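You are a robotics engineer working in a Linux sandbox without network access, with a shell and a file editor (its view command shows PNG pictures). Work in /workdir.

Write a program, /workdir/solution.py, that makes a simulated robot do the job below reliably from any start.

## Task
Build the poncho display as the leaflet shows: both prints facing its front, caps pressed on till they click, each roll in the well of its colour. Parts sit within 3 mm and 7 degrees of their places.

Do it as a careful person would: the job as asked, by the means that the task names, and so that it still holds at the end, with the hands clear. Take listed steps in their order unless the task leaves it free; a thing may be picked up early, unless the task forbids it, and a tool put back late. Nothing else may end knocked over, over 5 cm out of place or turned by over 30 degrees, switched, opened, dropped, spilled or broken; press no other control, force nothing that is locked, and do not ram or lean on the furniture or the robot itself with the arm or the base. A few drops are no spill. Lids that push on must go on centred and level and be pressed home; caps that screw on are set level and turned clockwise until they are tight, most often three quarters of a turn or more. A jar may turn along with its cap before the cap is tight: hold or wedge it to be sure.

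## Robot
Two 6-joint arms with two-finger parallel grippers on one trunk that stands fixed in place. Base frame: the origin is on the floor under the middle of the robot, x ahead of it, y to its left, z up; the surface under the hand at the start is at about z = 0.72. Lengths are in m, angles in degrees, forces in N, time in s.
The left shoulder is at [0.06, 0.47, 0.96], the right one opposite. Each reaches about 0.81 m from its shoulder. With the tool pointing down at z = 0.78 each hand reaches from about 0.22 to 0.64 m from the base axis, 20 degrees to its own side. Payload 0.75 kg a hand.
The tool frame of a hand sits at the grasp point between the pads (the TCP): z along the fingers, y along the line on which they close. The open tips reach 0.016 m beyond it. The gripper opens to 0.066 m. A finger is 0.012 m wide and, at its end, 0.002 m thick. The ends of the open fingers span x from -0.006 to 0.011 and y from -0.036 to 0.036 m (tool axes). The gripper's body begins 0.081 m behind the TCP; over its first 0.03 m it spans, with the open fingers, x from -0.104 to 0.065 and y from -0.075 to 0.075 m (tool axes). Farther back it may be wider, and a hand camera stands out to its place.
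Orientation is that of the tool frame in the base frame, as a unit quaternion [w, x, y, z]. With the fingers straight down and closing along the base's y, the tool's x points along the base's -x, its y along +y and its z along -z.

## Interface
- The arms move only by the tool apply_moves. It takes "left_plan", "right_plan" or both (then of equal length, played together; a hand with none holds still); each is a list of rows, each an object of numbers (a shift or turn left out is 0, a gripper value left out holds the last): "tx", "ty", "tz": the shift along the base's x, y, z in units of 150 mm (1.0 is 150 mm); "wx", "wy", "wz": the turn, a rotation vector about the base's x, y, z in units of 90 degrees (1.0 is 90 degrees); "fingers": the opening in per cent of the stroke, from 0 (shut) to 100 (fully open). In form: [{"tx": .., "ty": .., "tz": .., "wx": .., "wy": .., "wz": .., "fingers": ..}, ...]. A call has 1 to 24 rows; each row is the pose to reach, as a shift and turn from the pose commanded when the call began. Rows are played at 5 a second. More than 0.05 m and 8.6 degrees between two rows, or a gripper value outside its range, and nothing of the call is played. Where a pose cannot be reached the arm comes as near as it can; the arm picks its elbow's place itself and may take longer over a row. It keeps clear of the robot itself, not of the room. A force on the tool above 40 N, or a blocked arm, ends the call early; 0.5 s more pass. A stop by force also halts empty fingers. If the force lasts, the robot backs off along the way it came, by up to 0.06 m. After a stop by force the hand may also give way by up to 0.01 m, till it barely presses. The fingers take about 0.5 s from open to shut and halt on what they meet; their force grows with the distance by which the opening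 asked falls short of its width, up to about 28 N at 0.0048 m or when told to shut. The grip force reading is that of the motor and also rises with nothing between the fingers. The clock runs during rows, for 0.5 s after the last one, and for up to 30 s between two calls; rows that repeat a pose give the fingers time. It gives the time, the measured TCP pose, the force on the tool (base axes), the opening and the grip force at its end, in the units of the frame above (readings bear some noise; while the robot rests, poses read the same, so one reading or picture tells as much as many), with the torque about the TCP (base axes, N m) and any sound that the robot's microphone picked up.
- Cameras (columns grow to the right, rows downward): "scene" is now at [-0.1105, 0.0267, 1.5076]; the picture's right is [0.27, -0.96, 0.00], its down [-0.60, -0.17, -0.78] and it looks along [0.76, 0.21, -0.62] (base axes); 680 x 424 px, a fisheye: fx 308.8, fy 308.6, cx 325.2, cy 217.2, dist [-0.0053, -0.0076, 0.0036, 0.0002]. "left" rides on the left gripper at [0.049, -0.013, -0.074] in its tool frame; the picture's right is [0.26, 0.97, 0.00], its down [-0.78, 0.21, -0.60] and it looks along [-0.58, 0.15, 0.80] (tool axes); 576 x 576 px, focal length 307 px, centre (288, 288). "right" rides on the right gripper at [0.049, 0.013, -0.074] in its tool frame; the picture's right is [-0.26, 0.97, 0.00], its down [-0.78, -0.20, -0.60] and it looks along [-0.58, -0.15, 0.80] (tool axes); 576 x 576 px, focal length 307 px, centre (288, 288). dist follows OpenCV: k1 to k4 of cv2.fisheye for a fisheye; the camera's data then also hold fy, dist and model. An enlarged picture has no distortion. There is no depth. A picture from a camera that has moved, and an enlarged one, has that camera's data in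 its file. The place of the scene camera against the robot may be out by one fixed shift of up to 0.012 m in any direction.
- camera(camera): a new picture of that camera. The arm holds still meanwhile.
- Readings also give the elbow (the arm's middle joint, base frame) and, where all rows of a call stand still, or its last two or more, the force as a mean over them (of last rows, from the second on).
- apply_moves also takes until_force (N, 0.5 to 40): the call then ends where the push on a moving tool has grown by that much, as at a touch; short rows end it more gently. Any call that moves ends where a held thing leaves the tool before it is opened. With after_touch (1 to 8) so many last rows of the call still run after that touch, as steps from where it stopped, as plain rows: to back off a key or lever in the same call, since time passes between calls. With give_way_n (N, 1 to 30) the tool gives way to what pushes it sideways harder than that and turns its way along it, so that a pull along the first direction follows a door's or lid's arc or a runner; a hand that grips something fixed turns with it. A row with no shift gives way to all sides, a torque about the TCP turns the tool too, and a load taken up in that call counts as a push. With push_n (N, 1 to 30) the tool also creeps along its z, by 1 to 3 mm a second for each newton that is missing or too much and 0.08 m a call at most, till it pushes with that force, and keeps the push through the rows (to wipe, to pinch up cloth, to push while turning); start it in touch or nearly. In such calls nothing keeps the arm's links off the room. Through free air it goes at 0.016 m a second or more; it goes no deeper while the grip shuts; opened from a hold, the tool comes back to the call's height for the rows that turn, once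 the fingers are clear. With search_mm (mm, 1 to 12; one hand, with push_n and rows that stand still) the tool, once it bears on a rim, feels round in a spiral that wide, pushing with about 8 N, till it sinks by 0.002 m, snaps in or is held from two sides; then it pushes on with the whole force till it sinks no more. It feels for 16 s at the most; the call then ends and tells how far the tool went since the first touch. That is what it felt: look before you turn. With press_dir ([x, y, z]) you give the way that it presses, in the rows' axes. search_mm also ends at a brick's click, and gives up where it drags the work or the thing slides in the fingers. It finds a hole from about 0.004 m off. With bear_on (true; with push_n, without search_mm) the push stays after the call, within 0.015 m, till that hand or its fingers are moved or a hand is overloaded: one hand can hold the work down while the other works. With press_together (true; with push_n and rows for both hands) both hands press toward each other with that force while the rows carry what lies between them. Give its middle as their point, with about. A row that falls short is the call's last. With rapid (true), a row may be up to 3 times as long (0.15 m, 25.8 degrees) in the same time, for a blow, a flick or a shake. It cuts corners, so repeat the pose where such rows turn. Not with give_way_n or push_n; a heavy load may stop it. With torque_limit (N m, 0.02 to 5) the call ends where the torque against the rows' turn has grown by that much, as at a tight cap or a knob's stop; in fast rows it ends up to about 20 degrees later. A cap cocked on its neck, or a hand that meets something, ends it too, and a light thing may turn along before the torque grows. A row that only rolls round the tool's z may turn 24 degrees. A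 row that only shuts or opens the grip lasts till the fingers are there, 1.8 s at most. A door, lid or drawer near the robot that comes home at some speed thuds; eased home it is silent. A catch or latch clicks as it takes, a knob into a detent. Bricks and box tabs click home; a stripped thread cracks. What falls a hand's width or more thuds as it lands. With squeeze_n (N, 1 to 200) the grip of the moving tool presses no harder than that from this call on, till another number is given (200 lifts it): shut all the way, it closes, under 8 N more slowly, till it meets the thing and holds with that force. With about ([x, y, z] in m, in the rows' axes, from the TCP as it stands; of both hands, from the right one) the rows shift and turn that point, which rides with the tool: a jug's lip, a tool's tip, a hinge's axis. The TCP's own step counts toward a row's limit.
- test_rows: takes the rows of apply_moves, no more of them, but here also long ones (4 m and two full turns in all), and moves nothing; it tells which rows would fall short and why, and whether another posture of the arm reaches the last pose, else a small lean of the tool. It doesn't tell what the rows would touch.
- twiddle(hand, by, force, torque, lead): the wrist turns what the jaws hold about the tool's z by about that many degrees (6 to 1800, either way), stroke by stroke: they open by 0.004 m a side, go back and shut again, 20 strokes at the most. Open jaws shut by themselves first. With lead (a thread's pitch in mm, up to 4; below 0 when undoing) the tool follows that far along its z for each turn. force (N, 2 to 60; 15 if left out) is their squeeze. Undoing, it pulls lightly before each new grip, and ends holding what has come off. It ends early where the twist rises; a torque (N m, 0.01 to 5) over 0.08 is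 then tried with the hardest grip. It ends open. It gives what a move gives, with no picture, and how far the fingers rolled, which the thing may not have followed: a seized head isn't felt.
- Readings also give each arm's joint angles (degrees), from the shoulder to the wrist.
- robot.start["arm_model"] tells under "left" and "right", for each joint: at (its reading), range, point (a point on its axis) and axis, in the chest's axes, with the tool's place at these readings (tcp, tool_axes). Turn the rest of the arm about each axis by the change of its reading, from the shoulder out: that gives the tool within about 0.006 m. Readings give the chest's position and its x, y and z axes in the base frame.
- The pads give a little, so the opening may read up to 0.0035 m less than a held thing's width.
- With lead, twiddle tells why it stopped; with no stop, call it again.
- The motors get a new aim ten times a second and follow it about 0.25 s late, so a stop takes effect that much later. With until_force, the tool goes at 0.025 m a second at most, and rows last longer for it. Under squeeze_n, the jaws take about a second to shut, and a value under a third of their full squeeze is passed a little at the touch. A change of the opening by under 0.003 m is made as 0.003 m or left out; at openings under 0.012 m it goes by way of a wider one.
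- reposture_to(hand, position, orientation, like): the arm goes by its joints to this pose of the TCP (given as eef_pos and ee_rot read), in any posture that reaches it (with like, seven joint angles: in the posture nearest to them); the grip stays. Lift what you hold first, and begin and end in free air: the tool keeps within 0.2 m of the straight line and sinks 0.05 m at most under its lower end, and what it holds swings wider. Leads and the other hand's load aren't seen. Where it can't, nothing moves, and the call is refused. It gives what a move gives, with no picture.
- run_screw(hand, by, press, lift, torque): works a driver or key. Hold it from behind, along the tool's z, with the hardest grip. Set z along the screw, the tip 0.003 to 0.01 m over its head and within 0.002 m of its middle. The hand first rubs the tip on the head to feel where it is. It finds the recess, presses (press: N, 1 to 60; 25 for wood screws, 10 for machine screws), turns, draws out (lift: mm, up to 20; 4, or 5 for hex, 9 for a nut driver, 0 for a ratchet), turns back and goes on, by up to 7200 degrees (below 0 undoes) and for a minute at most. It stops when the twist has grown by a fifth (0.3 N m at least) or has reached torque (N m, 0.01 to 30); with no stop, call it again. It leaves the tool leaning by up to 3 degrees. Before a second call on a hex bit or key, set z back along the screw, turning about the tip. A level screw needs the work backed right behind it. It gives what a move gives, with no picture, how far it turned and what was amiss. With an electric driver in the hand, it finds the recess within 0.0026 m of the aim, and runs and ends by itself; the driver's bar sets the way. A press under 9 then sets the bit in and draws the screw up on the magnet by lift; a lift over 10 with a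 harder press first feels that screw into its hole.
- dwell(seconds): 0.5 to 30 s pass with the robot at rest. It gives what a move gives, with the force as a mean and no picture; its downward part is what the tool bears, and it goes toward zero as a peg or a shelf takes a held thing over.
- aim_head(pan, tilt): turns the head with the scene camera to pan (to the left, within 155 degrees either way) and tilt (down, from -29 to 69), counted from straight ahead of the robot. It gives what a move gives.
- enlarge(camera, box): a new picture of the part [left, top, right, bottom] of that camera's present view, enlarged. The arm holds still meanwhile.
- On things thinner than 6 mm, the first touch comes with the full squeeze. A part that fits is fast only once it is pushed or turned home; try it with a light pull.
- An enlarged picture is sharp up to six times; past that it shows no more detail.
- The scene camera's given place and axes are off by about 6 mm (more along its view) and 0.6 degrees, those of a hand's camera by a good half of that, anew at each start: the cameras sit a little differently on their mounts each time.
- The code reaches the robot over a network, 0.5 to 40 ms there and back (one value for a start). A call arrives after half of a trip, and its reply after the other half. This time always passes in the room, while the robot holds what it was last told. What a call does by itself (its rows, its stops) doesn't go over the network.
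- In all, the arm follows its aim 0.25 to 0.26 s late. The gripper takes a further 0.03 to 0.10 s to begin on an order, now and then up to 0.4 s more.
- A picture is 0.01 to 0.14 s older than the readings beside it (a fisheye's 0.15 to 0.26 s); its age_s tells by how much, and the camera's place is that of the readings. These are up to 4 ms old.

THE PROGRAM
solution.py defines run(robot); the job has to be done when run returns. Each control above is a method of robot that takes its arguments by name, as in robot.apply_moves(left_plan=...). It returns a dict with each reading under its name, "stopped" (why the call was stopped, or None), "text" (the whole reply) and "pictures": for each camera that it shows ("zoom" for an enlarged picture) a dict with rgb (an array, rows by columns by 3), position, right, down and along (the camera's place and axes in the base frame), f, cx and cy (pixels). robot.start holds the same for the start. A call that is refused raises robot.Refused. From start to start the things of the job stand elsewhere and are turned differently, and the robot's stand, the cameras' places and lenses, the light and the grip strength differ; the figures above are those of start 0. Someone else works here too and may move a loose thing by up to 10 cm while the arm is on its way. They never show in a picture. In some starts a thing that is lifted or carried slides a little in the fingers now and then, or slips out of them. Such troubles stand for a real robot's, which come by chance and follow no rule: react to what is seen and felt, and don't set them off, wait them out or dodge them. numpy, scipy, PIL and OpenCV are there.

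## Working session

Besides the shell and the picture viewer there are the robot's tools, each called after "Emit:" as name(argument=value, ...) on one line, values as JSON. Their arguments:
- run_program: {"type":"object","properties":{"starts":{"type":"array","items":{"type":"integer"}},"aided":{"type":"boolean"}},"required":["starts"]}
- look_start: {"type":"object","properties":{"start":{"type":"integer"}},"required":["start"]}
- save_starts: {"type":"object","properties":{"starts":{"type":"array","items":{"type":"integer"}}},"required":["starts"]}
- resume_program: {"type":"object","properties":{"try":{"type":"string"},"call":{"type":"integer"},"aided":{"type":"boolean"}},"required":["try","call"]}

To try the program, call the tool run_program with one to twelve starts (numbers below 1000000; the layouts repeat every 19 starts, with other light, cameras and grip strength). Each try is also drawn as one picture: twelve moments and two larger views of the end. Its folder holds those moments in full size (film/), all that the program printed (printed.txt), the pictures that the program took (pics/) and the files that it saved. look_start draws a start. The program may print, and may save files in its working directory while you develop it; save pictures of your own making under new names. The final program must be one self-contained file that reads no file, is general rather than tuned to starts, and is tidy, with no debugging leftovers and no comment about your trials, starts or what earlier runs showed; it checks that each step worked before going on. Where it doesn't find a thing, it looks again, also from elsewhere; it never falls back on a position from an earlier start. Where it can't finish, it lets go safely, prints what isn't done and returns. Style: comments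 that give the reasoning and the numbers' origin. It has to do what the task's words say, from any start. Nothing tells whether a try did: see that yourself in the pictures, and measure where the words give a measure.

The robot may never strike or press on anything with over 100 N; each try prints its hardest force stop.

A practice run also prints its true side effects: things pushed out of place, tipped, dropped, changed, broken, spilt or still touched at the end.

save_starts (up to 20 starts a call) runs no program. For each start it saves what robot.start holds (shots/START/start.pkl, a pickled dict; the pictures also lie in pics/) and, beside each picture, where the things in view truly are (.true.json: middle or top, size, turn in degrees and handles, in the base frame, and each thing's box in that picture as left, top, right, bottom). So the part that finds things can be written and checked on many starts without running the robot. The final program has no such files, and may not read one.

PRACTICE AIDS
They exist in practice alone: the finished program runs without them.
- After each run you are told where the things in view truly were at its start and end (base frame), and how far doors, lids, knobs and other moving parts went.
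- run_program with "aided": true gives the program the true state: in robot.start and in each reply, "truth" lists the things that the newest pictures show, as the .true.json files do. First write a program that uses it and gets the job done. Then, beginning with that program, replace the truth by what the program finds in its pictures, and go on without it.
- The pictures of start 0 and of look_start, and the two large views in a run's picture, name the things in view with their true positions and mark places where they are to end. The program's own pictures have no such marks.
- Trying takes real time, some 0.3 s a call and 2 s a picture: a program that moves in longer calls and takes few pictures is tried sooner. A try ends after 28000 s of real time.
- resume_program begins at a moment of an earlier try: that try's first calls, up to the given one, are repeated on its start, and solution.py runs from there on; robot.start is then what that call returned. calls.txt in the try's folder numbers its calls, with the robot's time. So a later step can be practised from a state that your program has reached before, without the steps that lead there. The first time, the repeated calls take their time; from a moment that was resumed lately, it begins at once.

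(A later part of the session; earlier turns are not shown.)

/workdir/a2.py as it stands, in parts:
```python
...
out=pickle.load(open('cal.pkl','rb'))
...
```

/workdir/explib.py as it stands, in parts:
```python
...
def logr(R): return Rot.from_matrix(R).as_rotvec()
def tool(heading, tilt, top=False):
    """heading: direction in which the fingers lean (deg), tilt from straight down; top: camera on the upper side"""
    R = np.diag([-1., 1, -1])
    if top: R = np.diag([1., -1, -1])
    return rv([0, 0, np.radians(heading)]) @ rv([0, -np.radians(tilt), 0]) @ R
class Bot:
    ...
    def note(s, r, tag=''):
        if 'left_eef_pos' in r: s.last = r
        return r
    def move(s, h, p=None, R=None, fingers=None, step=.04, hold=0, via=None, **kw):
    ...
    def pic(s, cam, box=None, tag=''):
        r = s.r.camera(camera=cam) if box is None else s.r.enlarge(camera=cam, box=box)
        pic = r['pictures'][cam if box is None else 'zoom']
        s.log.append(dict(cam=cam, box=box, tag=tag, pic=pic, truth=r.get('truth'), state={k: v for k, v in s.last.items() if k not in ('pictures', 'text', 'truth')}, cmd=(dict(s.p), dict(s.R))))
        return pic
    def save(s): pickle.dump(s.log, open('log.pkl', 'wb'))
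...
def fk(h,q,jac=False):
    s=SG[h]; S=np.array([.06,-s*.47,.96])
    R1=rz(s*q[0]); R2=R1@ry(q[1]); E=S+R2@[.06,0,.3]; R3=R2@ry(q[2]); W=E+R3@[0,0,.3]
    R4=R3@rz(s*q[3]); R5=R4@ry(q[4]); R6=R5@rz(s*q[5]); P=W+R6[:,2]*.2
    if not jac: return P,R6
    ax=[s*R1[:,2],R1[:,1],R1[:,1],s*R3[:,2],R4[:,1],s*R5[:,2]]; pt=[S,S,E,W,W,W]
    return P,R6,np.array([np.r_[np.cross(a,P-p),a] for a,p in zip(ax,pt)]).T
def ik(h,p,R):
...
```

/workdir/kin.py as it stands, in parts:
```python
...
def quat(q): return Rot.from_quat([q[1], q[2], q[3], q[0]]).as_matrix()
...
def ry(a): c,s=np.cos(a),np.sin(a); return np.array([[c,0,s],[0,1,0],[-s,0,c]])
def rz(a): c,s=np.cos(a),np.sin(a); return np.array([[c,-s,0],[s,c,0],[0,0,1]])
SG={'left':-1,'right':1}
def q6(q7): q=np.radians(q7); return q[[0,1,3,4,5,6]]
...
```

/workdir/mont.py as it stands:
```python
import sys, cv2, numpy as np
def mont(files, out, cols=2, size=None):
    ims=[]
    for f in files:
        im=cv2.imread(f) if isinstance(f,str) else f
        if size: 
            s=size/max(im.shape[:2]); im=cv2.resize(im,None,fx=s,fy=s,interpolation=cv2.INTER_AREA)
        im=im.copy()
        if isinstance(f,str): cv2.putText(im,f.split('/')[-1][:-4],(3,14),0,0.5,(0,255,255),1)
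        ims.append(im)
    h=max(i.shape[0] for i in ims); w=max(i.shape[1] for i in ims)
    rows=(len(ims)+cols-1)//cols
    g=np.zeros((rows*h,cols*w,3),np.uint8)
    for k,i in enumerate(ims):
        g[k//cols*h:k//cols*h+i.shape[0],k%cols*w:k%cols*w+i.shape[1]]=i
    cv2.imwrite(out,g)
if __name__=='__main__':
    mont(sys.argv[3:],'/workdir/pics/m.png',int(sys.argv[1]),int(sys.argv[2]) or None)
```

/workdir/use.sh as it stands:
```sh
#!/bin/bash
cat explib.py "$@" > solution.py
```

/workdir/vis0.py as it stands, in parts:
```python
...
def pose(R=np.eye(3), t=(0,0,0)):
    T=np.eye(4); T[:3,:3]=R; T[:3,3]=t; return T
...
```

```bash
cd /workdir
cat > e4.py <<'EOF'
def run(robot):
    b = Bot(robot)
    b.move('left', [0.25, 0.40, 1.08])
    h = 'right'
    p0 = np.array([.45, -.14, .96]); R0 = tool(20, 15)
    x, y, z, w = Rot.from_matrix(R0).as_quat()
    b.note(robot.reposture_to(hand=h, position=list(p0), orientation=[w, x, y, z])); b.p[h], b.R[h] = p0, R0
    qc = ik(h, p0, R0); out = []
    def go(q, tag, hold=0):
        p, R = fk(h, q); b.move(h, p, R, hold=hold)
        out.append((tag, q.copy(), {k: v for k, v in b.last.items() if k.startswith(h) or k == 'time_s'}))
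    for j, jump in enumerate([.2, 1.2, .7, .3, .4, .2]):
        e = np.eye(6)[j] * np.pi / 180
        qc = qc + 2 * e; go(qc, (j, 'pre')); go(qc, (j, 'rest')); go(qc, (j, 'rest'))
        for k in range(14): qc = qc + .04 * e; go(qc, (j, 'up'))
        qc = qc - jump * e
        for k in range(22): qc = qc - .04 * e; go(qc, (j, 'dn'))
        qc = qc - 1 * e; go(qc, (j, 'post'))
    pickle.dump(out, open('fine.pkl', 'wb'))
    # gripper shape: axes along the scene camera's view
    b.note(robot.aim_head(pan=0, tilt=25))
    c = b.pic('scene')
    p = np.array([.42, -.1, 1.12])
    for hd, tl, f in [(90, 90, 100), (90, 90, 30), (0, -40, 100), (0, 50, 100)]:
        b.move(h, p if tl > 0 else p + [-.14, -.1, 0], tool(hd, tl), fingers=f, hold=3)
        d = b.pose(h)[0] - .09 * b.R[h][:, 2] - c['position']
        u = np.array([d @ c['right'], d @ c['down']]); th = np.arctan2(np.linalg.norm(u), d @ c['along'])
        u = u / np.linalg.norm(u) * th * c['f'] + [c['cx'], c['cy']]
        b.pic('scene', [int(u[0] - 80), int(u[1] - 80), int(u[0] + 80), int(u[1] + 80)], tag='grip')
        b.pic(h)
    b.save()
EOF
./use.sh e4.py
```

```text
(no output)
```

Emit:
run_program(starts=[13])

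```text
start 13: the program ran to its end; ended at 188 s after 257 calls; force stops 0; side effects: none; picture: runs/007_start13/film.png
truly, at the start (base frame, m): display plinth middle [0.454, -0.01, 0.749], turned -91.0 degrees; display sign middle [0.406, -0.23, 0.797], turned 179.0 degrees; shelf strip middle [0.289, -0.008, 0.749], turned -91.0 degrees; grooved post middle [0.479, -0.311, 0.812], turned 179.0 degrees; grooved post middle [0.394, -0.31, 0.812], turned 179.0 degrees; red poncho roll middle [0.308, 0.232, 0.776], turned -91.0 degrees; orange poncho roll middle [0.488, 0.229, 0.776], turned -91.0 degrees; yellow poncho roll middle [0.398, 0.23, 0.776], turned -91.0 degrees; green poncho roll middle [0.309, 0.322, 0.776], turned -91.0 degrees; blue poncho roll middle [0.489, 0.319, 0.776], turned -91.0 degrees; purple poncho roll middle [0.399, 0.32, 0.776], turned -91.0 degrees; drop cap middle [0.3, -0.293, 0.746], turned 89.0 degrees; drop cap middle [0.291, -0.34, 0.746], turned 8.0 degrees; grey parts board middle [0.404, -0.01, 0.733], turned -91.0 degrees; poncho display leaflet middle [0.728, -0.01, 0.853], turned -92.0 degrees
truly, at the end (base frame, m): display plinth middle [0.454, -0.01, 0.749], turned -91.0 degrees; display sign middle [0.406, -0.23, 0.797], turned 179.0 degrees; shelf strip middle [0.289, -0.008, 0.749], turned -91.0 degrees; grooved post middle [0.479, -0.311, 0.812], turned 179.0 degrees; grooved post middle [0.394, -0.31, 0.812], turned 179.0 degrees; red poncho roll middle [0.308, 0.232, 0.776], turned -91.0 degrees; orange poncho roll middle [0.488, 0.229, 0.776], turned -91.0 degrees; yellow poncho roll middle [0.398, 0.23, 0.776], turned -91.0 degrees; green poncho roll middle [0.309, 0.322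, 0.776], turned -91.0 degrees; blue poncho roll middle [0.489, 0.319, 0.776], turned -91.0 degrees; purple poncho roll middle [0.399, 0.32, 0.776], turned -91.0 degrees; drop cap middle [0.3, -0.293, 0.746], turned 89.0 degrees; drop cap middle [0.291, -0.34, 0.746], turned 8.0 degrees; grey parts board middle [0.404, -0.01, 0.733], turned -91.0 degrees; poncho display leaflet middle [0.728, -0.01, 0.853], turned -92.0 degrees
```

```bash
cd /workdir; D=$(ls -d runs/*_start13 | tail -1); python3 -c "
from kin import *
import pickle
o=pickle.load(open('$D/fine.pkl','rb'))
for j in range(6):
    r=[(t,q,s) for t,q,s in o if t[0]==j]
    q0=q6(r[0][2]['right_joint angles']); P,R,J=fk('right',q0,True); v=J[:3,j]
    p=np.array([s['right_eef_pos'] for _,_,s in r])
    print('joint',j+1,'lever',round(np.linalg.norm(v),3))
    print(' cmd ',' '.join('%d'%round(100*np.degrees(q[j]-q0[j])) for _,q,_ in r))
    if j<5: print(' pos ',' '.join('%d'%round(100*np.degrees(x)) for x in (p-p[0])@v/(v@v)))
    print(' ang ',' '.join('%d'%round(100*np.degrees(q6(s['right_joint angles'])[j]-q0[j])) for _,_,s in r))
    d=p-p[0]; 
    if j<5: d=d-np.outer(d@v/(v@v),v)
    print(' other mm',np.round(np.abs(d).max(0)*1e3,1))
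"; python3 mont.py 2 680 $D/pics/*zoom.png
```

```text
joint 1 lever 0.507
 cmd  15 15 15 19 23 27 31 35 39 43 47 51 55 59 63 67 71 47 43 39 35 31 27 23 19 15 11 7 3 -1 -5 -9 -13 -17 -21 -25 -29 -33 -37 -137
 pos  0 -1 -1 -1 0 13 13 18 22 28 35 36 36 41 42 63 63 61 60 60 57 40 34 29 29 18 18 7 6 6 3 -13 -12 -12 -16 -24 -23 -24 -31 -135
 ang  0 0 0 0 0 20 20 20 20 30 40 40 40 50 50 70 70 70 70 70 60 50 40 40 40 20 20 10 10 10 10 -10 -10 -10 -10 -20 -20 -20 -30 -130
 other mm [2.  1.8 1.1]
joint 2 lever 0.508
 cmd  -36 -36 -36 -32 -28 -24 -20 -16 -12 -8 -4 0 4 8 12 16 20 -104 -108 -112 -116 -120 -124 -128 -132 -136 -140 -144 -148 -152 -156 -160 -164 -168 -172 -176 -180 -184 -188 -288
 pos  0 3 5 6 9 12 14 29 30 37 45 46 51 56 57 61 62 65 63 61 61 59 57 56 54 52 51 48 45 43 24 22 21 18 13 12 10 7 1 -84
 ang  0 10 10 10 10 20 20 30 30 40 50 50 60 60 60 70 70 70 70 70 70 60 60 60 60 60 60 50 50 50 30 30 30 30 20 20 20 20 10 -80
 other mm [1.4 1.1 0.1]
joint 3 lever 0.426
 cmd  4 4 4 8 12 16 20 24 28 32 36 40 44 48 52 56 60 -14 -18 -22 -26 -30 -34 -38 -42 -46 -50 -54 -58 -62 -66 -70 -74 -78 -82 -86 -90 -94 -98 -198
 pos  0 3 5 4 18 18 18 19 19 18 22 21 22 36 35 34 33 28 22 -10 -15 -18 -21 -25 -51 -54 -56 -58 -59 -64 -66 -69 -74 -89 -90 -91 -92 -93 -95 -164
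 ang  0 10 10 10 30 40 40 40 40 40 50 50 50 50 50 50 50 50 40 10 0 0 0 0 -40 -40 -40 -40 -40 -40 -40 -50 -50 -50 -50 -50 -50 -50 -50 -130
 other mm [2.1 1.8 2.2]
joint 4 lever 0.181
 cmd  0 0 0 4 8 12 16 20 24 28 32 36 40 44 48 52 56 22 18 14 10 6 2 -2 -6 -10 -14 -18 -22 -26 -30 -34 -38 -42 -46 -50 -54 -58 -62 -162
 pos  0 0 2 -1 1 -1 1 0 -3 -1 32 32 30 31 33 36 35 35 35 37 37 37 32 23 24 22 22 8 8 -5 -17 -17 -19 -21 -26 -26 -26 -29 -29 -159
 ang  0 0 0 0 0 0 0 0 0 0 30 30 30 30 30 30 30 30 30 30 30 30 30 20 20 20 20 10 10 10 0 0 0 0 -10 -10 -20 -20 -20 -150
 other mm [0.8 1.2 4.1]
joint 5 lever 0.2
 cmd  44 44 44 48 52 56 60 64 68 72 76 80 84 88 92 96 100 56 52 48 44 40 36 32 28 24 20 16 12 8 4 0 -4 -8 -12 -16 -20 -24 -28 -128
 pos  0 26 26 26 26 25 25 25 27 29 33 33 35 89 88 88 88 86 86 77 75 12 16 22 22 20 17 17 16 12 20 -31 -27 -27 -25 -25 -25 -21 -21 -123
 ang  0 40 40 40 40 40 40 40 40 40 40 40 40 80 80 80 80 80 90 90 90 20 20 30 30 30 30 30 30 30 50 -30 -20 -20 -20 -20 -20 -10 -10 -110
 other mm [0.2 0.5 1.2]
joint 6 lever 0.0
 cmd  70 70 70 74 78 82 86 90 94 98 102 106 110 114 118 122 126 102 98 94 90 86 82 78 74 70 66 62 58 54 50 46 42 38 34 30 26 22 18 -82
 ang  0 0 0 0 30 30 30 60 70 70 70 70 70 70 70 100 100 100 100 100 100 60 60 60 60 60 60 60 60 60 60 60 60 60 60 40 40 30 30 -60
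 other mm [0.7 0.6 0.6]
```

View /workdir/pics/m.png

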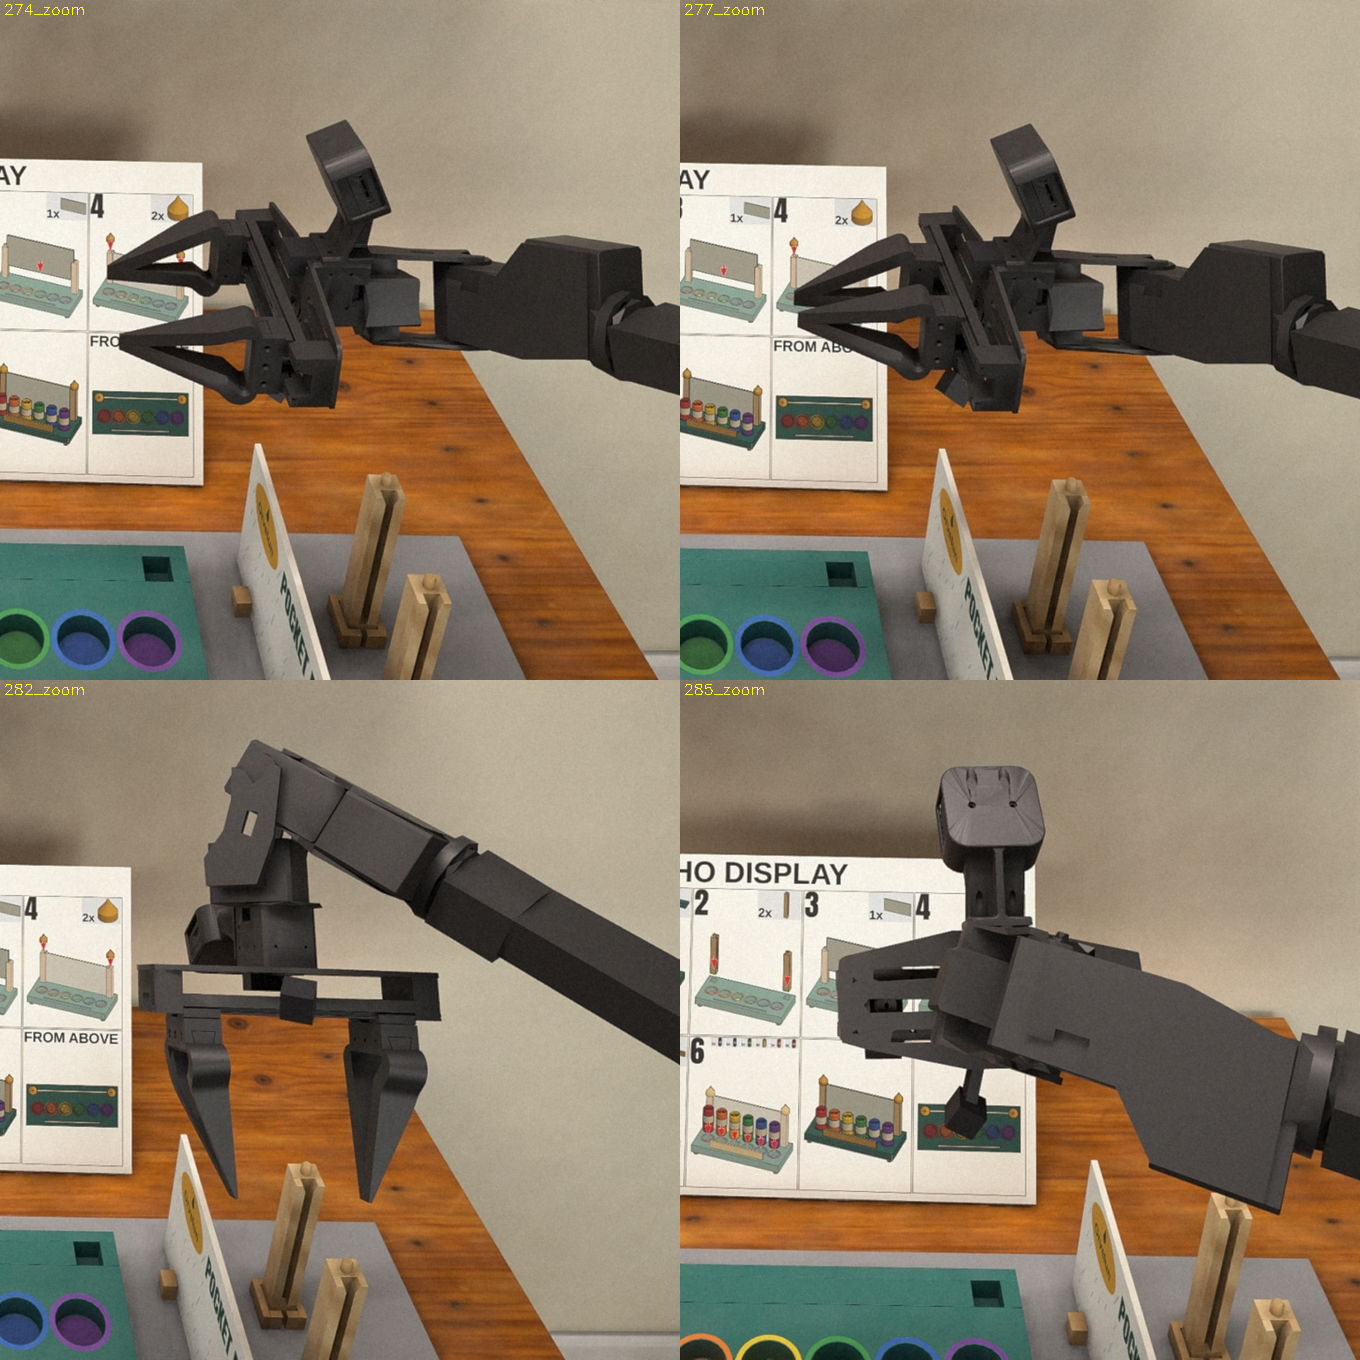

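```bash
cd /workdir; cat > e5.py <<'EOF'
def run(robot):
    b = Bot(robot)
    h = 'right'
    p0 = np.array([.45, -.14, .96]); R0 = tool(20, 15)
    x, y, z, w = Rot.from_matrix(R0).as_quat()
    b.note(robot.reposture_to(hand=h, position=list(p0), orientation=[w, x, y, z])); b.p[h], b.R[h] = p0, R0
    q0 = ik(h, p0, R0); out = []
    def go(qs, tag):
        rows = []
        for q in qs:
            a, A = fk(h, q)
            rows.append(dict(zip('tx ty tz wx wy wz'.split(), map(float, [*(a - b.p[h]) / .15, *logr(A @ b.R[h].T) / (np.pi / 2)]))))
        b.note(robot.apply_moves(right_plan=rows)); b.p[h], b.R[h] = a, A
        out.append((tag, q.copy(), {k: v for k, v in b.last.items() if k.startswith(h) or k == 'time_s'}))
    rng = np.random.default_rng(0)
    d = np.radians([1.2, 2.8, 2, 1.5, 1.6, 1.5])
    for mode in range(4):
        for k in range(20):
            q = q0 + np.radians(rng.uniform(-.3, .3, 6))
            if mode == 0: go([q - d] * 3 + [q] * 3, mode)
            if mode == 1: go([q - d] * 3 + [q - d * f for f in (.8, .6, .4, .2, 0, 0)], mode)
            if mode == 2: go([q - d] * 3 + [q - d * f for f in (.5, .3, .2, .15, .1, .05, 0, 0)], mode)
            if mode == 3: go([q + d * f for f in (-1, -1, .8, .8, -.65, -.65, .5, .5, -.4, -.4, .3, .3, -.2, -.2, .1, .1, 0, 0)], mode)
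            if k % 4 == 0: go([q] * 5, mode + 10)
    pickle.dump(out, open('fine.pkl', 'wb'))
EOF
./use.sh e5.py
```

```text
(no output)
```

Emit:
run_program(starts=[13], aided=true)

```text
start 13: the program crashed; ended at 158 s after 77 calls; force stops 0; side effects: none; picture: runs/008_start13/film.png
truly, at the start (base frame, m): display plinth middle [0.454, -0.01, 0.749], turned -91.0 degrees; display sign middle [0.406, -0.23, 0.797], turned 179.0 degrees; shelf strip middle [0.289, -0.008, 0.749], turned -91.0 degrees; grooved post middle [0.479, -0.311, 0.812], turned 179.0 degrees; grooved post middle [0.394, -0.31, 0.812], turned 179.0 degrees; red poncho roll middle [0.308, 0.232, 0.776], turned -91.0 degrees; orange poncho roll middle [0.488, 0.229, 0.776], turned -91.0 degrees; yellow poncho roll middle [0.398, 0.23, 0.776], turned -91.0 degrees; green poncho roll middle [0.309, 0.322, 0.776], turned -91.0 degrees; blue poncho roll middle [0.489, 0.319, 0.776], turned -91.0 degrees; purple poncho roll middle [0.399, 0.32, 0.776], turned -91.0 degrees; drop cap middle [0.3, -0.293, 0.746], turned 89.0 degrees; drop cap middle [0.291, -0.34, 0.746], turned 8.0 degrees; grey parts board middle [0.404, -0.01, 0.733], turned -91.0 degrees; poncho display leaflet middle [0.728, -0.01, 0.853], turned -92.0 degrees
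truly, at the end (base frame, m): display plinth middle [0.454, -0.01, 0.749], turned -91.0 degrees; display sign middle [0.406, -0.23, 0.797], turned 179.0 degrees; shelf strip middle [0.289, -0.008, 0.749], turned -91.0 degrees; grooved post middle [0.479, -0.311, 0.812], turned 179.0 degrees; grooved post middle [0.394, -0.31, 0.812], turned 179.0 degrees; red poncho roll middle [0.308, 0.232, 0.776], turned -91.0 degrees; orange poncho roll middle [0.488, 0.229, 0.776], turned -91.0 degrees; yellow poncho roll middle [0.398, 0.23, 0.776], turned -91.0 degrees; green poncho roll middle [0.309, 0.322, 0.776], turned -91.0 degrees; blue poncho roll middle [0.489, 0.319, 0.776], turned -91.0 degrees; purple poncho roll middle [0.399, 0.32, 0.776], turned -91.0 degrees; drop cap middle [0.3, -0.293, 0.746], turned 89.0 degrees; drop cap middle [0.291, -0.34, 0.746], turned 8.0 degrees; grey parts board middle [0.404, -0.01, 0.733], turned -91.0 degrees; poncho display leaflet middle [0.728, -0.01, 0.853], turned -92.0 degrees
Traceback (most recent call last):
  File "solution.py", line 103, in run
    if mode == 3: go([q + d * f for f in (-1, -1, .8, .8, -.65, -.65, .5, .5, -.4, -.4, .3, .3, -.2, -.2, .1, .1, 0, 0)], mode)
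                  ~~^^^^^^^^^^^^^^^^^^^^^^^^^^^^^^^^^^^^^^^^^^^^^^^^^^^^^^^^^^^^^^^^^^^^^^^^^^^^^^^^^^^^^^^^^^^^^^^^^^^^^^^^^^^
  File "solution.py", line 93, in go
    b.note(robot.apply_moves(right_plan=rows)); b.p[h], b.R[h] = a, A
           ~~~~~~~~~~~~~~~~~^^^^^^^^^^^^^^^^^
Refused: row 3 steps farther than a row can; nothing moved
```

```bash
cd /workdir; D=$(ls -d runs/*_start13 | tail -1); python3 -c "
from kin import *
import pickle
o=pickle.load(open('$D/fine.pkl','rb'))
def tip(P,R): return P+R@[0.037,0,.14]
for m in range(4):
    r=[(q,s) for t,q,s in o if t==m]
    L=np.degrees([q-q6(s['right_joint angles']) for q,s in r])
    e=np.array([np.r_[np.array(s['right_eef_pos'])-fk('right',q)[0],tip(np.array(s['right_eef_pos']),quat(s['right_ee_rot']))-tip(*fk('right',q))] for q,s in r])*1e3
    print(m,'lead',L.mean(0).round(2),'sd',L.std(0).round(2),'tcp,tip sd',e.std(0).round(2),'diff sd',(np.diff(e,axis=0).std(0)/1.41).round(2))
    print('   creep',[np.round((np.array(o[i][2]['right_eef_pos'])-o[i-1][2]['right_eef_pos'])*1e3,1).tolist() for i in range(len(o)) if o[i][0]==m+10])
    if m==1: print(np.round(L.T,1))
"
```

```text
Traceback (most recent call last):
  File "<string>", line 4, in <module>
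    o=pickle.load(open('runs/008_start13/fine.pkl','rb'))
                  ~~~~^^^^^^^^^^^^^^^^^^^^^^^^^^^^^^^^^^
FileNotFoundError: [Errno 2] No such file or directory: 'runs/008_start13/fine.pkl'
```

```bash
cd /workdir; sed -i 's/(-1, -1, .8, .8, -.65, -.65, .5, .5, -.4, -.4, .3, .3, -.2, -.2, .1, .1, 0, 0)/(-.5, -.6, .2, .6, .0, -.5, .0, .4, .0, -.3, 0, .25, 0, -.2, 0, .1, 0, 0)/; s/range(20)/range(16)/' e5.py; ./use.sh e5.py; cat > a5.py <<'EOF'
from kin import *
import pickle,glob
o=pickle.load(open(sorted(glob.glob('runs/*/fine.pkl'))[-1],'rb'))
def tip(P,R): return P+R@[0.037,0,.14]
for m in range(4):
    r=[(q,s) for t,q,s in o if t==m]
    L=np.degrees([q-q6(s['right_joint angles']) for q,s in r])
    e=np.array([np.r_[np.array(s['right_eef_pos'])-fk('right',q)[0],tip(np.array(s['right_eef_pos']),quat(s['right_ee_rot']))-tip(*fk('right',q))] for q,s in r])*1e3
    print(m,'lead',L.mean(0).round(2),'sd',L.std(0).round(2),'tcp,tip sd',e.std(0).round(2),'diff sd',(np.diff(e,axis=0).std(0)/1.41).round(2))
    print('   creep',[np.round((np.array(o[i][2]['right_eef_pos'])-o[i-1][2]['right_eef_pos'])*1e3,1).tolist() for i in range(len(o)) if o[i][0]==m+10])
    if m==1: print(np.round(L.T,1))
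EOF
```

```text
(no output)
```

Emit:
run_program(starts=[13], aided=true)

```text
start 13: the program ran to its end; ended at 198 s after 81 calls; force stops 0; side effects: none; picture: runs/009_start13/film.png
truly, at the start (base frame, m): display plinth middle [0.454, -0.01, 0.749], turned -91.0 degrees; display sign middle [0.406, -0.23, 0.797], turned 179.0 degrees; shelf strip middle [0.289, -0.008, 0.749], turned -91.0 degrees; grooved post middle [0.479, -0.311, 0.812], turned 179.0 degrees; grooved post middle [0.394, -0.31, 0.812], turned 179.0 degrees; red poncho roll middle [0.308, 0.232, 0.776], turned -91.0 degrees; orange poncho roll middle [0.488, 0.229, 0.776], turned -91.0 degrees; yellow poncho roll middle [0.398, 0.23, 0.776], turned -91.0 degrees; green poncho roll middle [0.309, 0.322, 0.776], turned -91.0 degrees; blue poncho roll middle [0.489, 0.319, 0.776], turned -91.0 degrees; purple poncho roll middle [0.399, 0.32, 0.776], turned -91.0 degrees; drop cap middle [0.3, -0.293, 0.746], turned 89.0 degrees; drop cap middle [0.291, -0.34, 0.746], turned 8.0 degrees; grey parts board middle [0.404, -0.01, 0.733], turned -91.0 degrees; poncho display leaflet middle [0.728, -0.01, 0.853], turned -92.0 degrees
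truly, at the end (base frame, m): display plinth middle [0.454, -0.01, 0.749], turned -91.0 degrees; display sign middle [0.406, -0.23, 0.797], turned 179.0 degrees; shelf strip middle [0.289, -0.008, 0.749], turned -91.0 degrees; grooved post middle [0.479, -0.311, 0.812], turned 179.0 degrees; grooved post middle [0.394, -0.31, 0.812], turned 179.0 degrees; red poncho roll middle [0.308, 0.232, 0.776], turned -91.0 degrees; orange poncho roll middle [0.488, 0.229, 0.776], turned -91.0 degrees; yellow poncho roll middle [0.398, 0.23, 0.776], turned -91.0 degrees; green poncho roll middle [0.309, 0.322, 0.776], turned -91.0 degrees; blue poncho roll middle [0.489, 0.319, 0.776], turned -91.0 degrees; purple poncho roll middle [0.399, 0.32, 0.776], turned -91.0 degrees; drop cap middle [0.3, -0.293, 0.746], turned 89.0 degrees; drop cap middle [0.291, -0.34, 0.746], turned 8.0 degrees; grey parts board middle [0.404, -0.01, 0.733], turned -91.0 degrees; poncho display leaflet middle [0.728, -0.01, 0.853], turned -92.0 degrees
```

```bash
cd /workdir; python3 a5.py
```

```text
0 lead [ 0.02 -0.33 -0.25  0.07  0.12  0.14] sd [0.14 0.17 0.32 0.08 0.24 0.17] tcp,tip sd [0.96 0.82 1.3  0.93 0.91 1.3 ] diff sd [0.68 0.95 1.34 0.71 0.93 1.34]
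   creep [[-0.2, -0.1, -0.3], [-0.4, -0.2, -0.9], [-0.2, -0.1, -0.5], [-0.2, -0.1, -0.4]]
1 lead [ 0.1  -0.39 -0.13  0.09  0.11  0.13] sd [0.08 0.15 0.25 0.11 0.24 0.19] tcp,tip sd [0.64 0.64 0.85 1.1  0.83 0.85] diff sd [0.62 0.66 0.87 1.07 0.91 0.86]
   creep [[-0.3, -0.1, -0.5], [-0.3, -0.2, -0.5], [-0.2, -0.2, -0.5], [-0.5, -0.3, -0.9]]
[[ 0.1  0.  -0.   0.1  0.1 -0.   0.1  0.1  0.2  0.2  0.1 -0.1  0.2  0.2  0.2  0.1]
 [-0.2 -0.5 -0.5 -0.7 -0.4 -0.4 -0.6 -0.3 -0.4 -0.2 -0.3 -0.3 -0.3 -0.3 -0.2 -0.6]
 [-0.4  0.3  0.2  0.2  0.  -0.1  0.2 -0.3  0.1 -0.4 -0.3 -0.3 -0.5 -0.3 -0.3 -0.2]
 [ 0.1  0.   0.3  0.  -0.1  0.2  0.1  0.2 -0.  -0.   0.2  0.1  0.   0.2  0.2 -0. ]
 [ 0.4 -0.1 -0.  -0.5 -0.1  0.1 -0.2  0.2  0.1  0.4  0.4  0.3  0.1  0.3  0.4 -0. ]
 [ 0.2  0.1 -0.2  0.   0.2 -0.1  0.2  0.2  0.4  0.3 -0.1 -0.2  0.2  0.2  0.4  0.2]]
2 lead [ 0.14 -0.37 -0.15 -0.02  0.08  0.23] sd [0.09 0.13 0.13 0.09 0.13 0.14] tcp,tip sd [0.55 0.51 0.95 0.65 0.69 0.95] diff sd [0.52 0.53 1.18 0.56 0.74 1.18]
   creep [[-0.1, 0.0, -0.3], [-0.2, -0.1, -0.5], [-0.2, -0.1, -0.4], [-0.2, -0.1, -0.4]]
3 lead [ 0.04 -1.12 -0.58 -0.06 -0.09  0.11] sd [0.07 0.12 0.12 0.07 0.12 0.18] tcp,tip sd [0.54 0.5  0.94 0.8  0.66 0.93] diff sd [0.54 0.58 1.08 0.82 0.74 1.07]
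   creep [[0.1, 0.1, 0.2], [0.2, 0.1, 0.4], [0.1, 0.0, 0.1], [0.0, 0.3, 0.2]]
```

```bash
cd /workdir; for d in runs/006_* runs/007* runs/009*; do stat -c '%n %w | %y' $d/solution.py $d/printed.txt $d/calls.txt | cut -c1-100; done
```

```text
runs/006_start13/solution.py 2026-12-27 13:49:23.604351648 +0000 | 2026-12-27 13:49:23.605539123 +00
runs/006_start13/printed.txt 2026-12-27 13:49:24.205740080 +0000 | 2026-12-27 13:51:48.196351648 +00
runs/006_start13/calls.txt 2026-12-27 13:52:32.812351648 +0000 | 1970-01-01 00:00:00.000000000 +0000
runs/006_start5/solution.py 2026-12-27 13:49:24.644351648 +0000 | 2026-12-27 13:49:24.645682360 +000
runs/006_start5/printed.txt 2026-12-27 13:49:25.256351648 +0000 | 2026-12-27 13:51:48.548351648 +000
runs/006_start5/calls.txt 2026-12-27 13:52:33.460351648 +0000 | 1970-01-01 00:00:00.000000000 +0000
runs/006_start9/solution.py 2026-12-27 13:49:25.468351648 +0000 | 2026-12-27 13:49:25.470599597 +000
runs/006_start9/printed.txt 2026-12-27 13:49:26.067382741 +0000 | 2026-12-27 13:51:50.540351648 +000
runs/006_start9/calls.txt 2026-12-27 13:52:35.248351648 +0000 | 1970-01-01 00:00:00.000000000 +0000
runs/007_start13/solution.py 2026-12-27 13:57:04.516351648 +0000 | 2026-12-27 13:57:04.518853777 +00
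runs/007_start13/printed.txt 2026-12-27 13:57:05.127902433 +0000 | 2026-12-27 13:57:05.127902433 +00
runs/007_start13/calls.txt 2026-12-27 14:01:48.344351648 +0000 | 1970-01-01 00:00:00.000000000 +0000
runs/009_start13/solution.py 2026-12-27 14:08:40.488351648 +0000 | 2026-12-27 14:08:40.491518800 +00
runs/009_start13/printed.txt 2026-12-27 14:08:41.075392190 +0000 | 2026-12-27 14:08:41.075392190 +00
runs/009_start13/calls.txt 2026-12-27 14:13:25.772351648 +0000 | 1970-01-01 00:00:00.000000000 +0000
```

```bash
cd /workdir
cat > a6.py <<'EOF'
from kin import *
import kin,pickle
from scipy.optimize import least_squares
out=pickle.load(open('cal.pkl','rb'))
rows=[];S=[]
for s,res in out.items():
  for h in('right','left'):
    D=[e for e,_,_ in res if e['cam']==h]; prev=None
    for e in D:
        st=e['state']; q=q6(st[h+'_joint angles']); S.append((h,q,np.array(st[h+'_eef_pos']),np.array(st['chest position']),np.array(st['chest axes'])))
        qc=ik(h,e['cmd'][0][h],e['cmd'][1][h])
        if qc is None or np.abs(qc-q).max()>.06: prev=None; continue
        if prev is not None: rows.append((s,h,q,qc-q,q-prev,e['tag']))
        prev=q
def fk2(h,q,x):
    s=SG[h]; R1=rz(s*q[0]); R2=R1@ry(q[1]); R3=R2@ry(q[2]); R5=R3@rz(s*q[3])@ry(q[4])
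    return np.array([x[0],-s*x[1],x[2]])+R2@[x[3],0,x[4]]+R3[:,2]*x[5]+R5[:,2]*x[6]
x0=np.array([.06,.47,.96,.05955,.3,.3,.19974])
f=lambda x:np.ravel([fk2(h,q,x)-p for h,q,p,_,_ in S])*1e3
print('nominal resid',f(x0).reshape(-1,3).mean(0),f(x0).std()); r=least_squares(lambda x:np.r_[f(x),(x-x0)*300],x0); print(r.x,f(r.x).std())
def lev(h,q):
    P,R,J=fk(h,q,True); W=P-.2*R[:,2]; G=P-.11*R[:,2]
    tq=lambda i,X,S: np.cross(X-S,[0,0,-1])@J[3:,i]
    S=np.array([.06,-SG[h]*.47,.96]); E=S+rz(SG[h]*q[0])@ry(q[1])@[.06,0,.3]
    m=[(.8,S+.7*(E-S)),(.75,(E+W)/2),(.95,G)]
    return 9.81*np.array([0,sum(k*tq(1,X,S) for k,X in m),sum(k*tq(2,X,E) for k,X in m[1:]),.95*tq(3,G,W),.95*tq(4,G,W),0])
for j in range(6):
    print('joint',j+1)
    for sg in(1,-1):
        d=[(s,h,lev(h,q)[j],np.degrees(l[j]),tag) for s,h,q,l,dq,tag in rows if sg*dq[j]>np.radians(.25)]
        g=np.array([a[2] for a in d]); l=np.array([a[3] for a in d]); ps=np.array([a[4]=='pose' for a in d])
        c=np.linalg.lstsq(np.c_[np.ones(len(g)),g],l,rcond=None)[0]; rs=l-c[0]-c[1]*g
        print('  dir',sg,'n',len(g),'g range',g.min().round(1),g.max().round(1),'lead=',c.round(3),'sd',rs.std().round(2),'pose/sweep',rs[ps].mean().round(2),rs[~ps].mean().round(2),'by run',[round(float(np.mean([r for a,r in zip(d,rs) if a[0]==s and a[1]==h] or [9])),2) for s in out for h in('right','left')])
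EOF
python3 a6.py
```

```text
nominal resid [ 0.0025 -0.0032 -0.0186] 0.2555802017739427
[0.0601 0.4699 0.9603 0.0596 0.2998 0.2999 0.1999] 0.25288772508515656
joint 1
  dir 1 n 53 g range 0.0 0.0 lead= [0.101 0.   ] sd 0.1 pose/sweep -0.02 0.01 by run [0.02, -0.3, -0.0, 0.0, -0.01, 0.13]
  dir -1 n 47 g range 0.0 0.0 lead= [-0.1  0. ] sd 0.1 pose/sweep -0.01 0.01 by run [-0.04, 0.11, 0.02, -0.02, 0.02, -0.05]
joint 2
  dir 1 n 41 g range 6.5 8.6 lead= [ 0.114 -0.066] sd 0.14 pose/sweep -0.03 0.02 by run [0.01, -0.25, 0.07, 0.09, -0.05, -0.08]
  dir -1 n 38 g range 5.4 7.8 lead= [ 2.19  -0.545] sd 0.29 pose/sweep -0.03 0.06 by run [-0.04, 0.2, -0.04, 0.04, 0.04, -0.12]
joint 3
  dir 1 n 36 g range 3.5 3.9 lead= [-8.46  2.26] sd 0.29 pose/sweep 0.03 -0.06 by run [-0.04, -0.19, -0.07, 0.0, 0.09, 0.31]
  dir -1 n 43 g range 3.7 3.9 lead= [-4.198  0.907] sd 0.21 pose/sweep 0.04 -0.04 by run [-0.04, 0.1, -0.01, -0.14, 0.02, 0.2]
joint 4
  dir 1 n 39 g range -0.4 0.0 lead= [ 0.09  -0.968] sd 0.13 pose/sweep -0.01 0.0 by run [0.04, 0.11, -0.03, 0.01, -0.05, 0.31]
  dir -1 n 49 g range -0.0 0.3 lead= [-0.052  0.055] sd 0.23 pose/sweep 0.06 -0.1 by run [0.01, 0.15, -0.03, 0.14, -0.08, 0.12]
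joint 5
  dir 1 n 46 g range -0.1 0.1 lead= [ 0.145 -0.366] sd 0.21 pose/sweep -0.05 0.05 by run [0.04, -0.2, -0.05, -0.04, 0.04, -0.0]
  dir -1 n 35 g range -0.0 0.5 lead= [-0.154 -0.45 ] sd 0.18 pose/sweep -0.03 0.05 by run [0.09, 0.13, 0.02, -0.08, -0.08, -0.26]
joint 6
  dir 1 n 46 g range 0.0 0.0 lead= [0.144 0.   ] sd 0.19 pose/sweep -0.08 0.04 by run [0.03, -0.44, -0.01, -0.24, 0.03, -0.01]
  dir -1 n 48 g range 0.0 0.0 lead= [-0.17  0.  ] sd 0.22 pose/sweep -0.05 0.08 by run [-0.03, -0.16, 0.01, -0.09, 0.11, -0.12]
```

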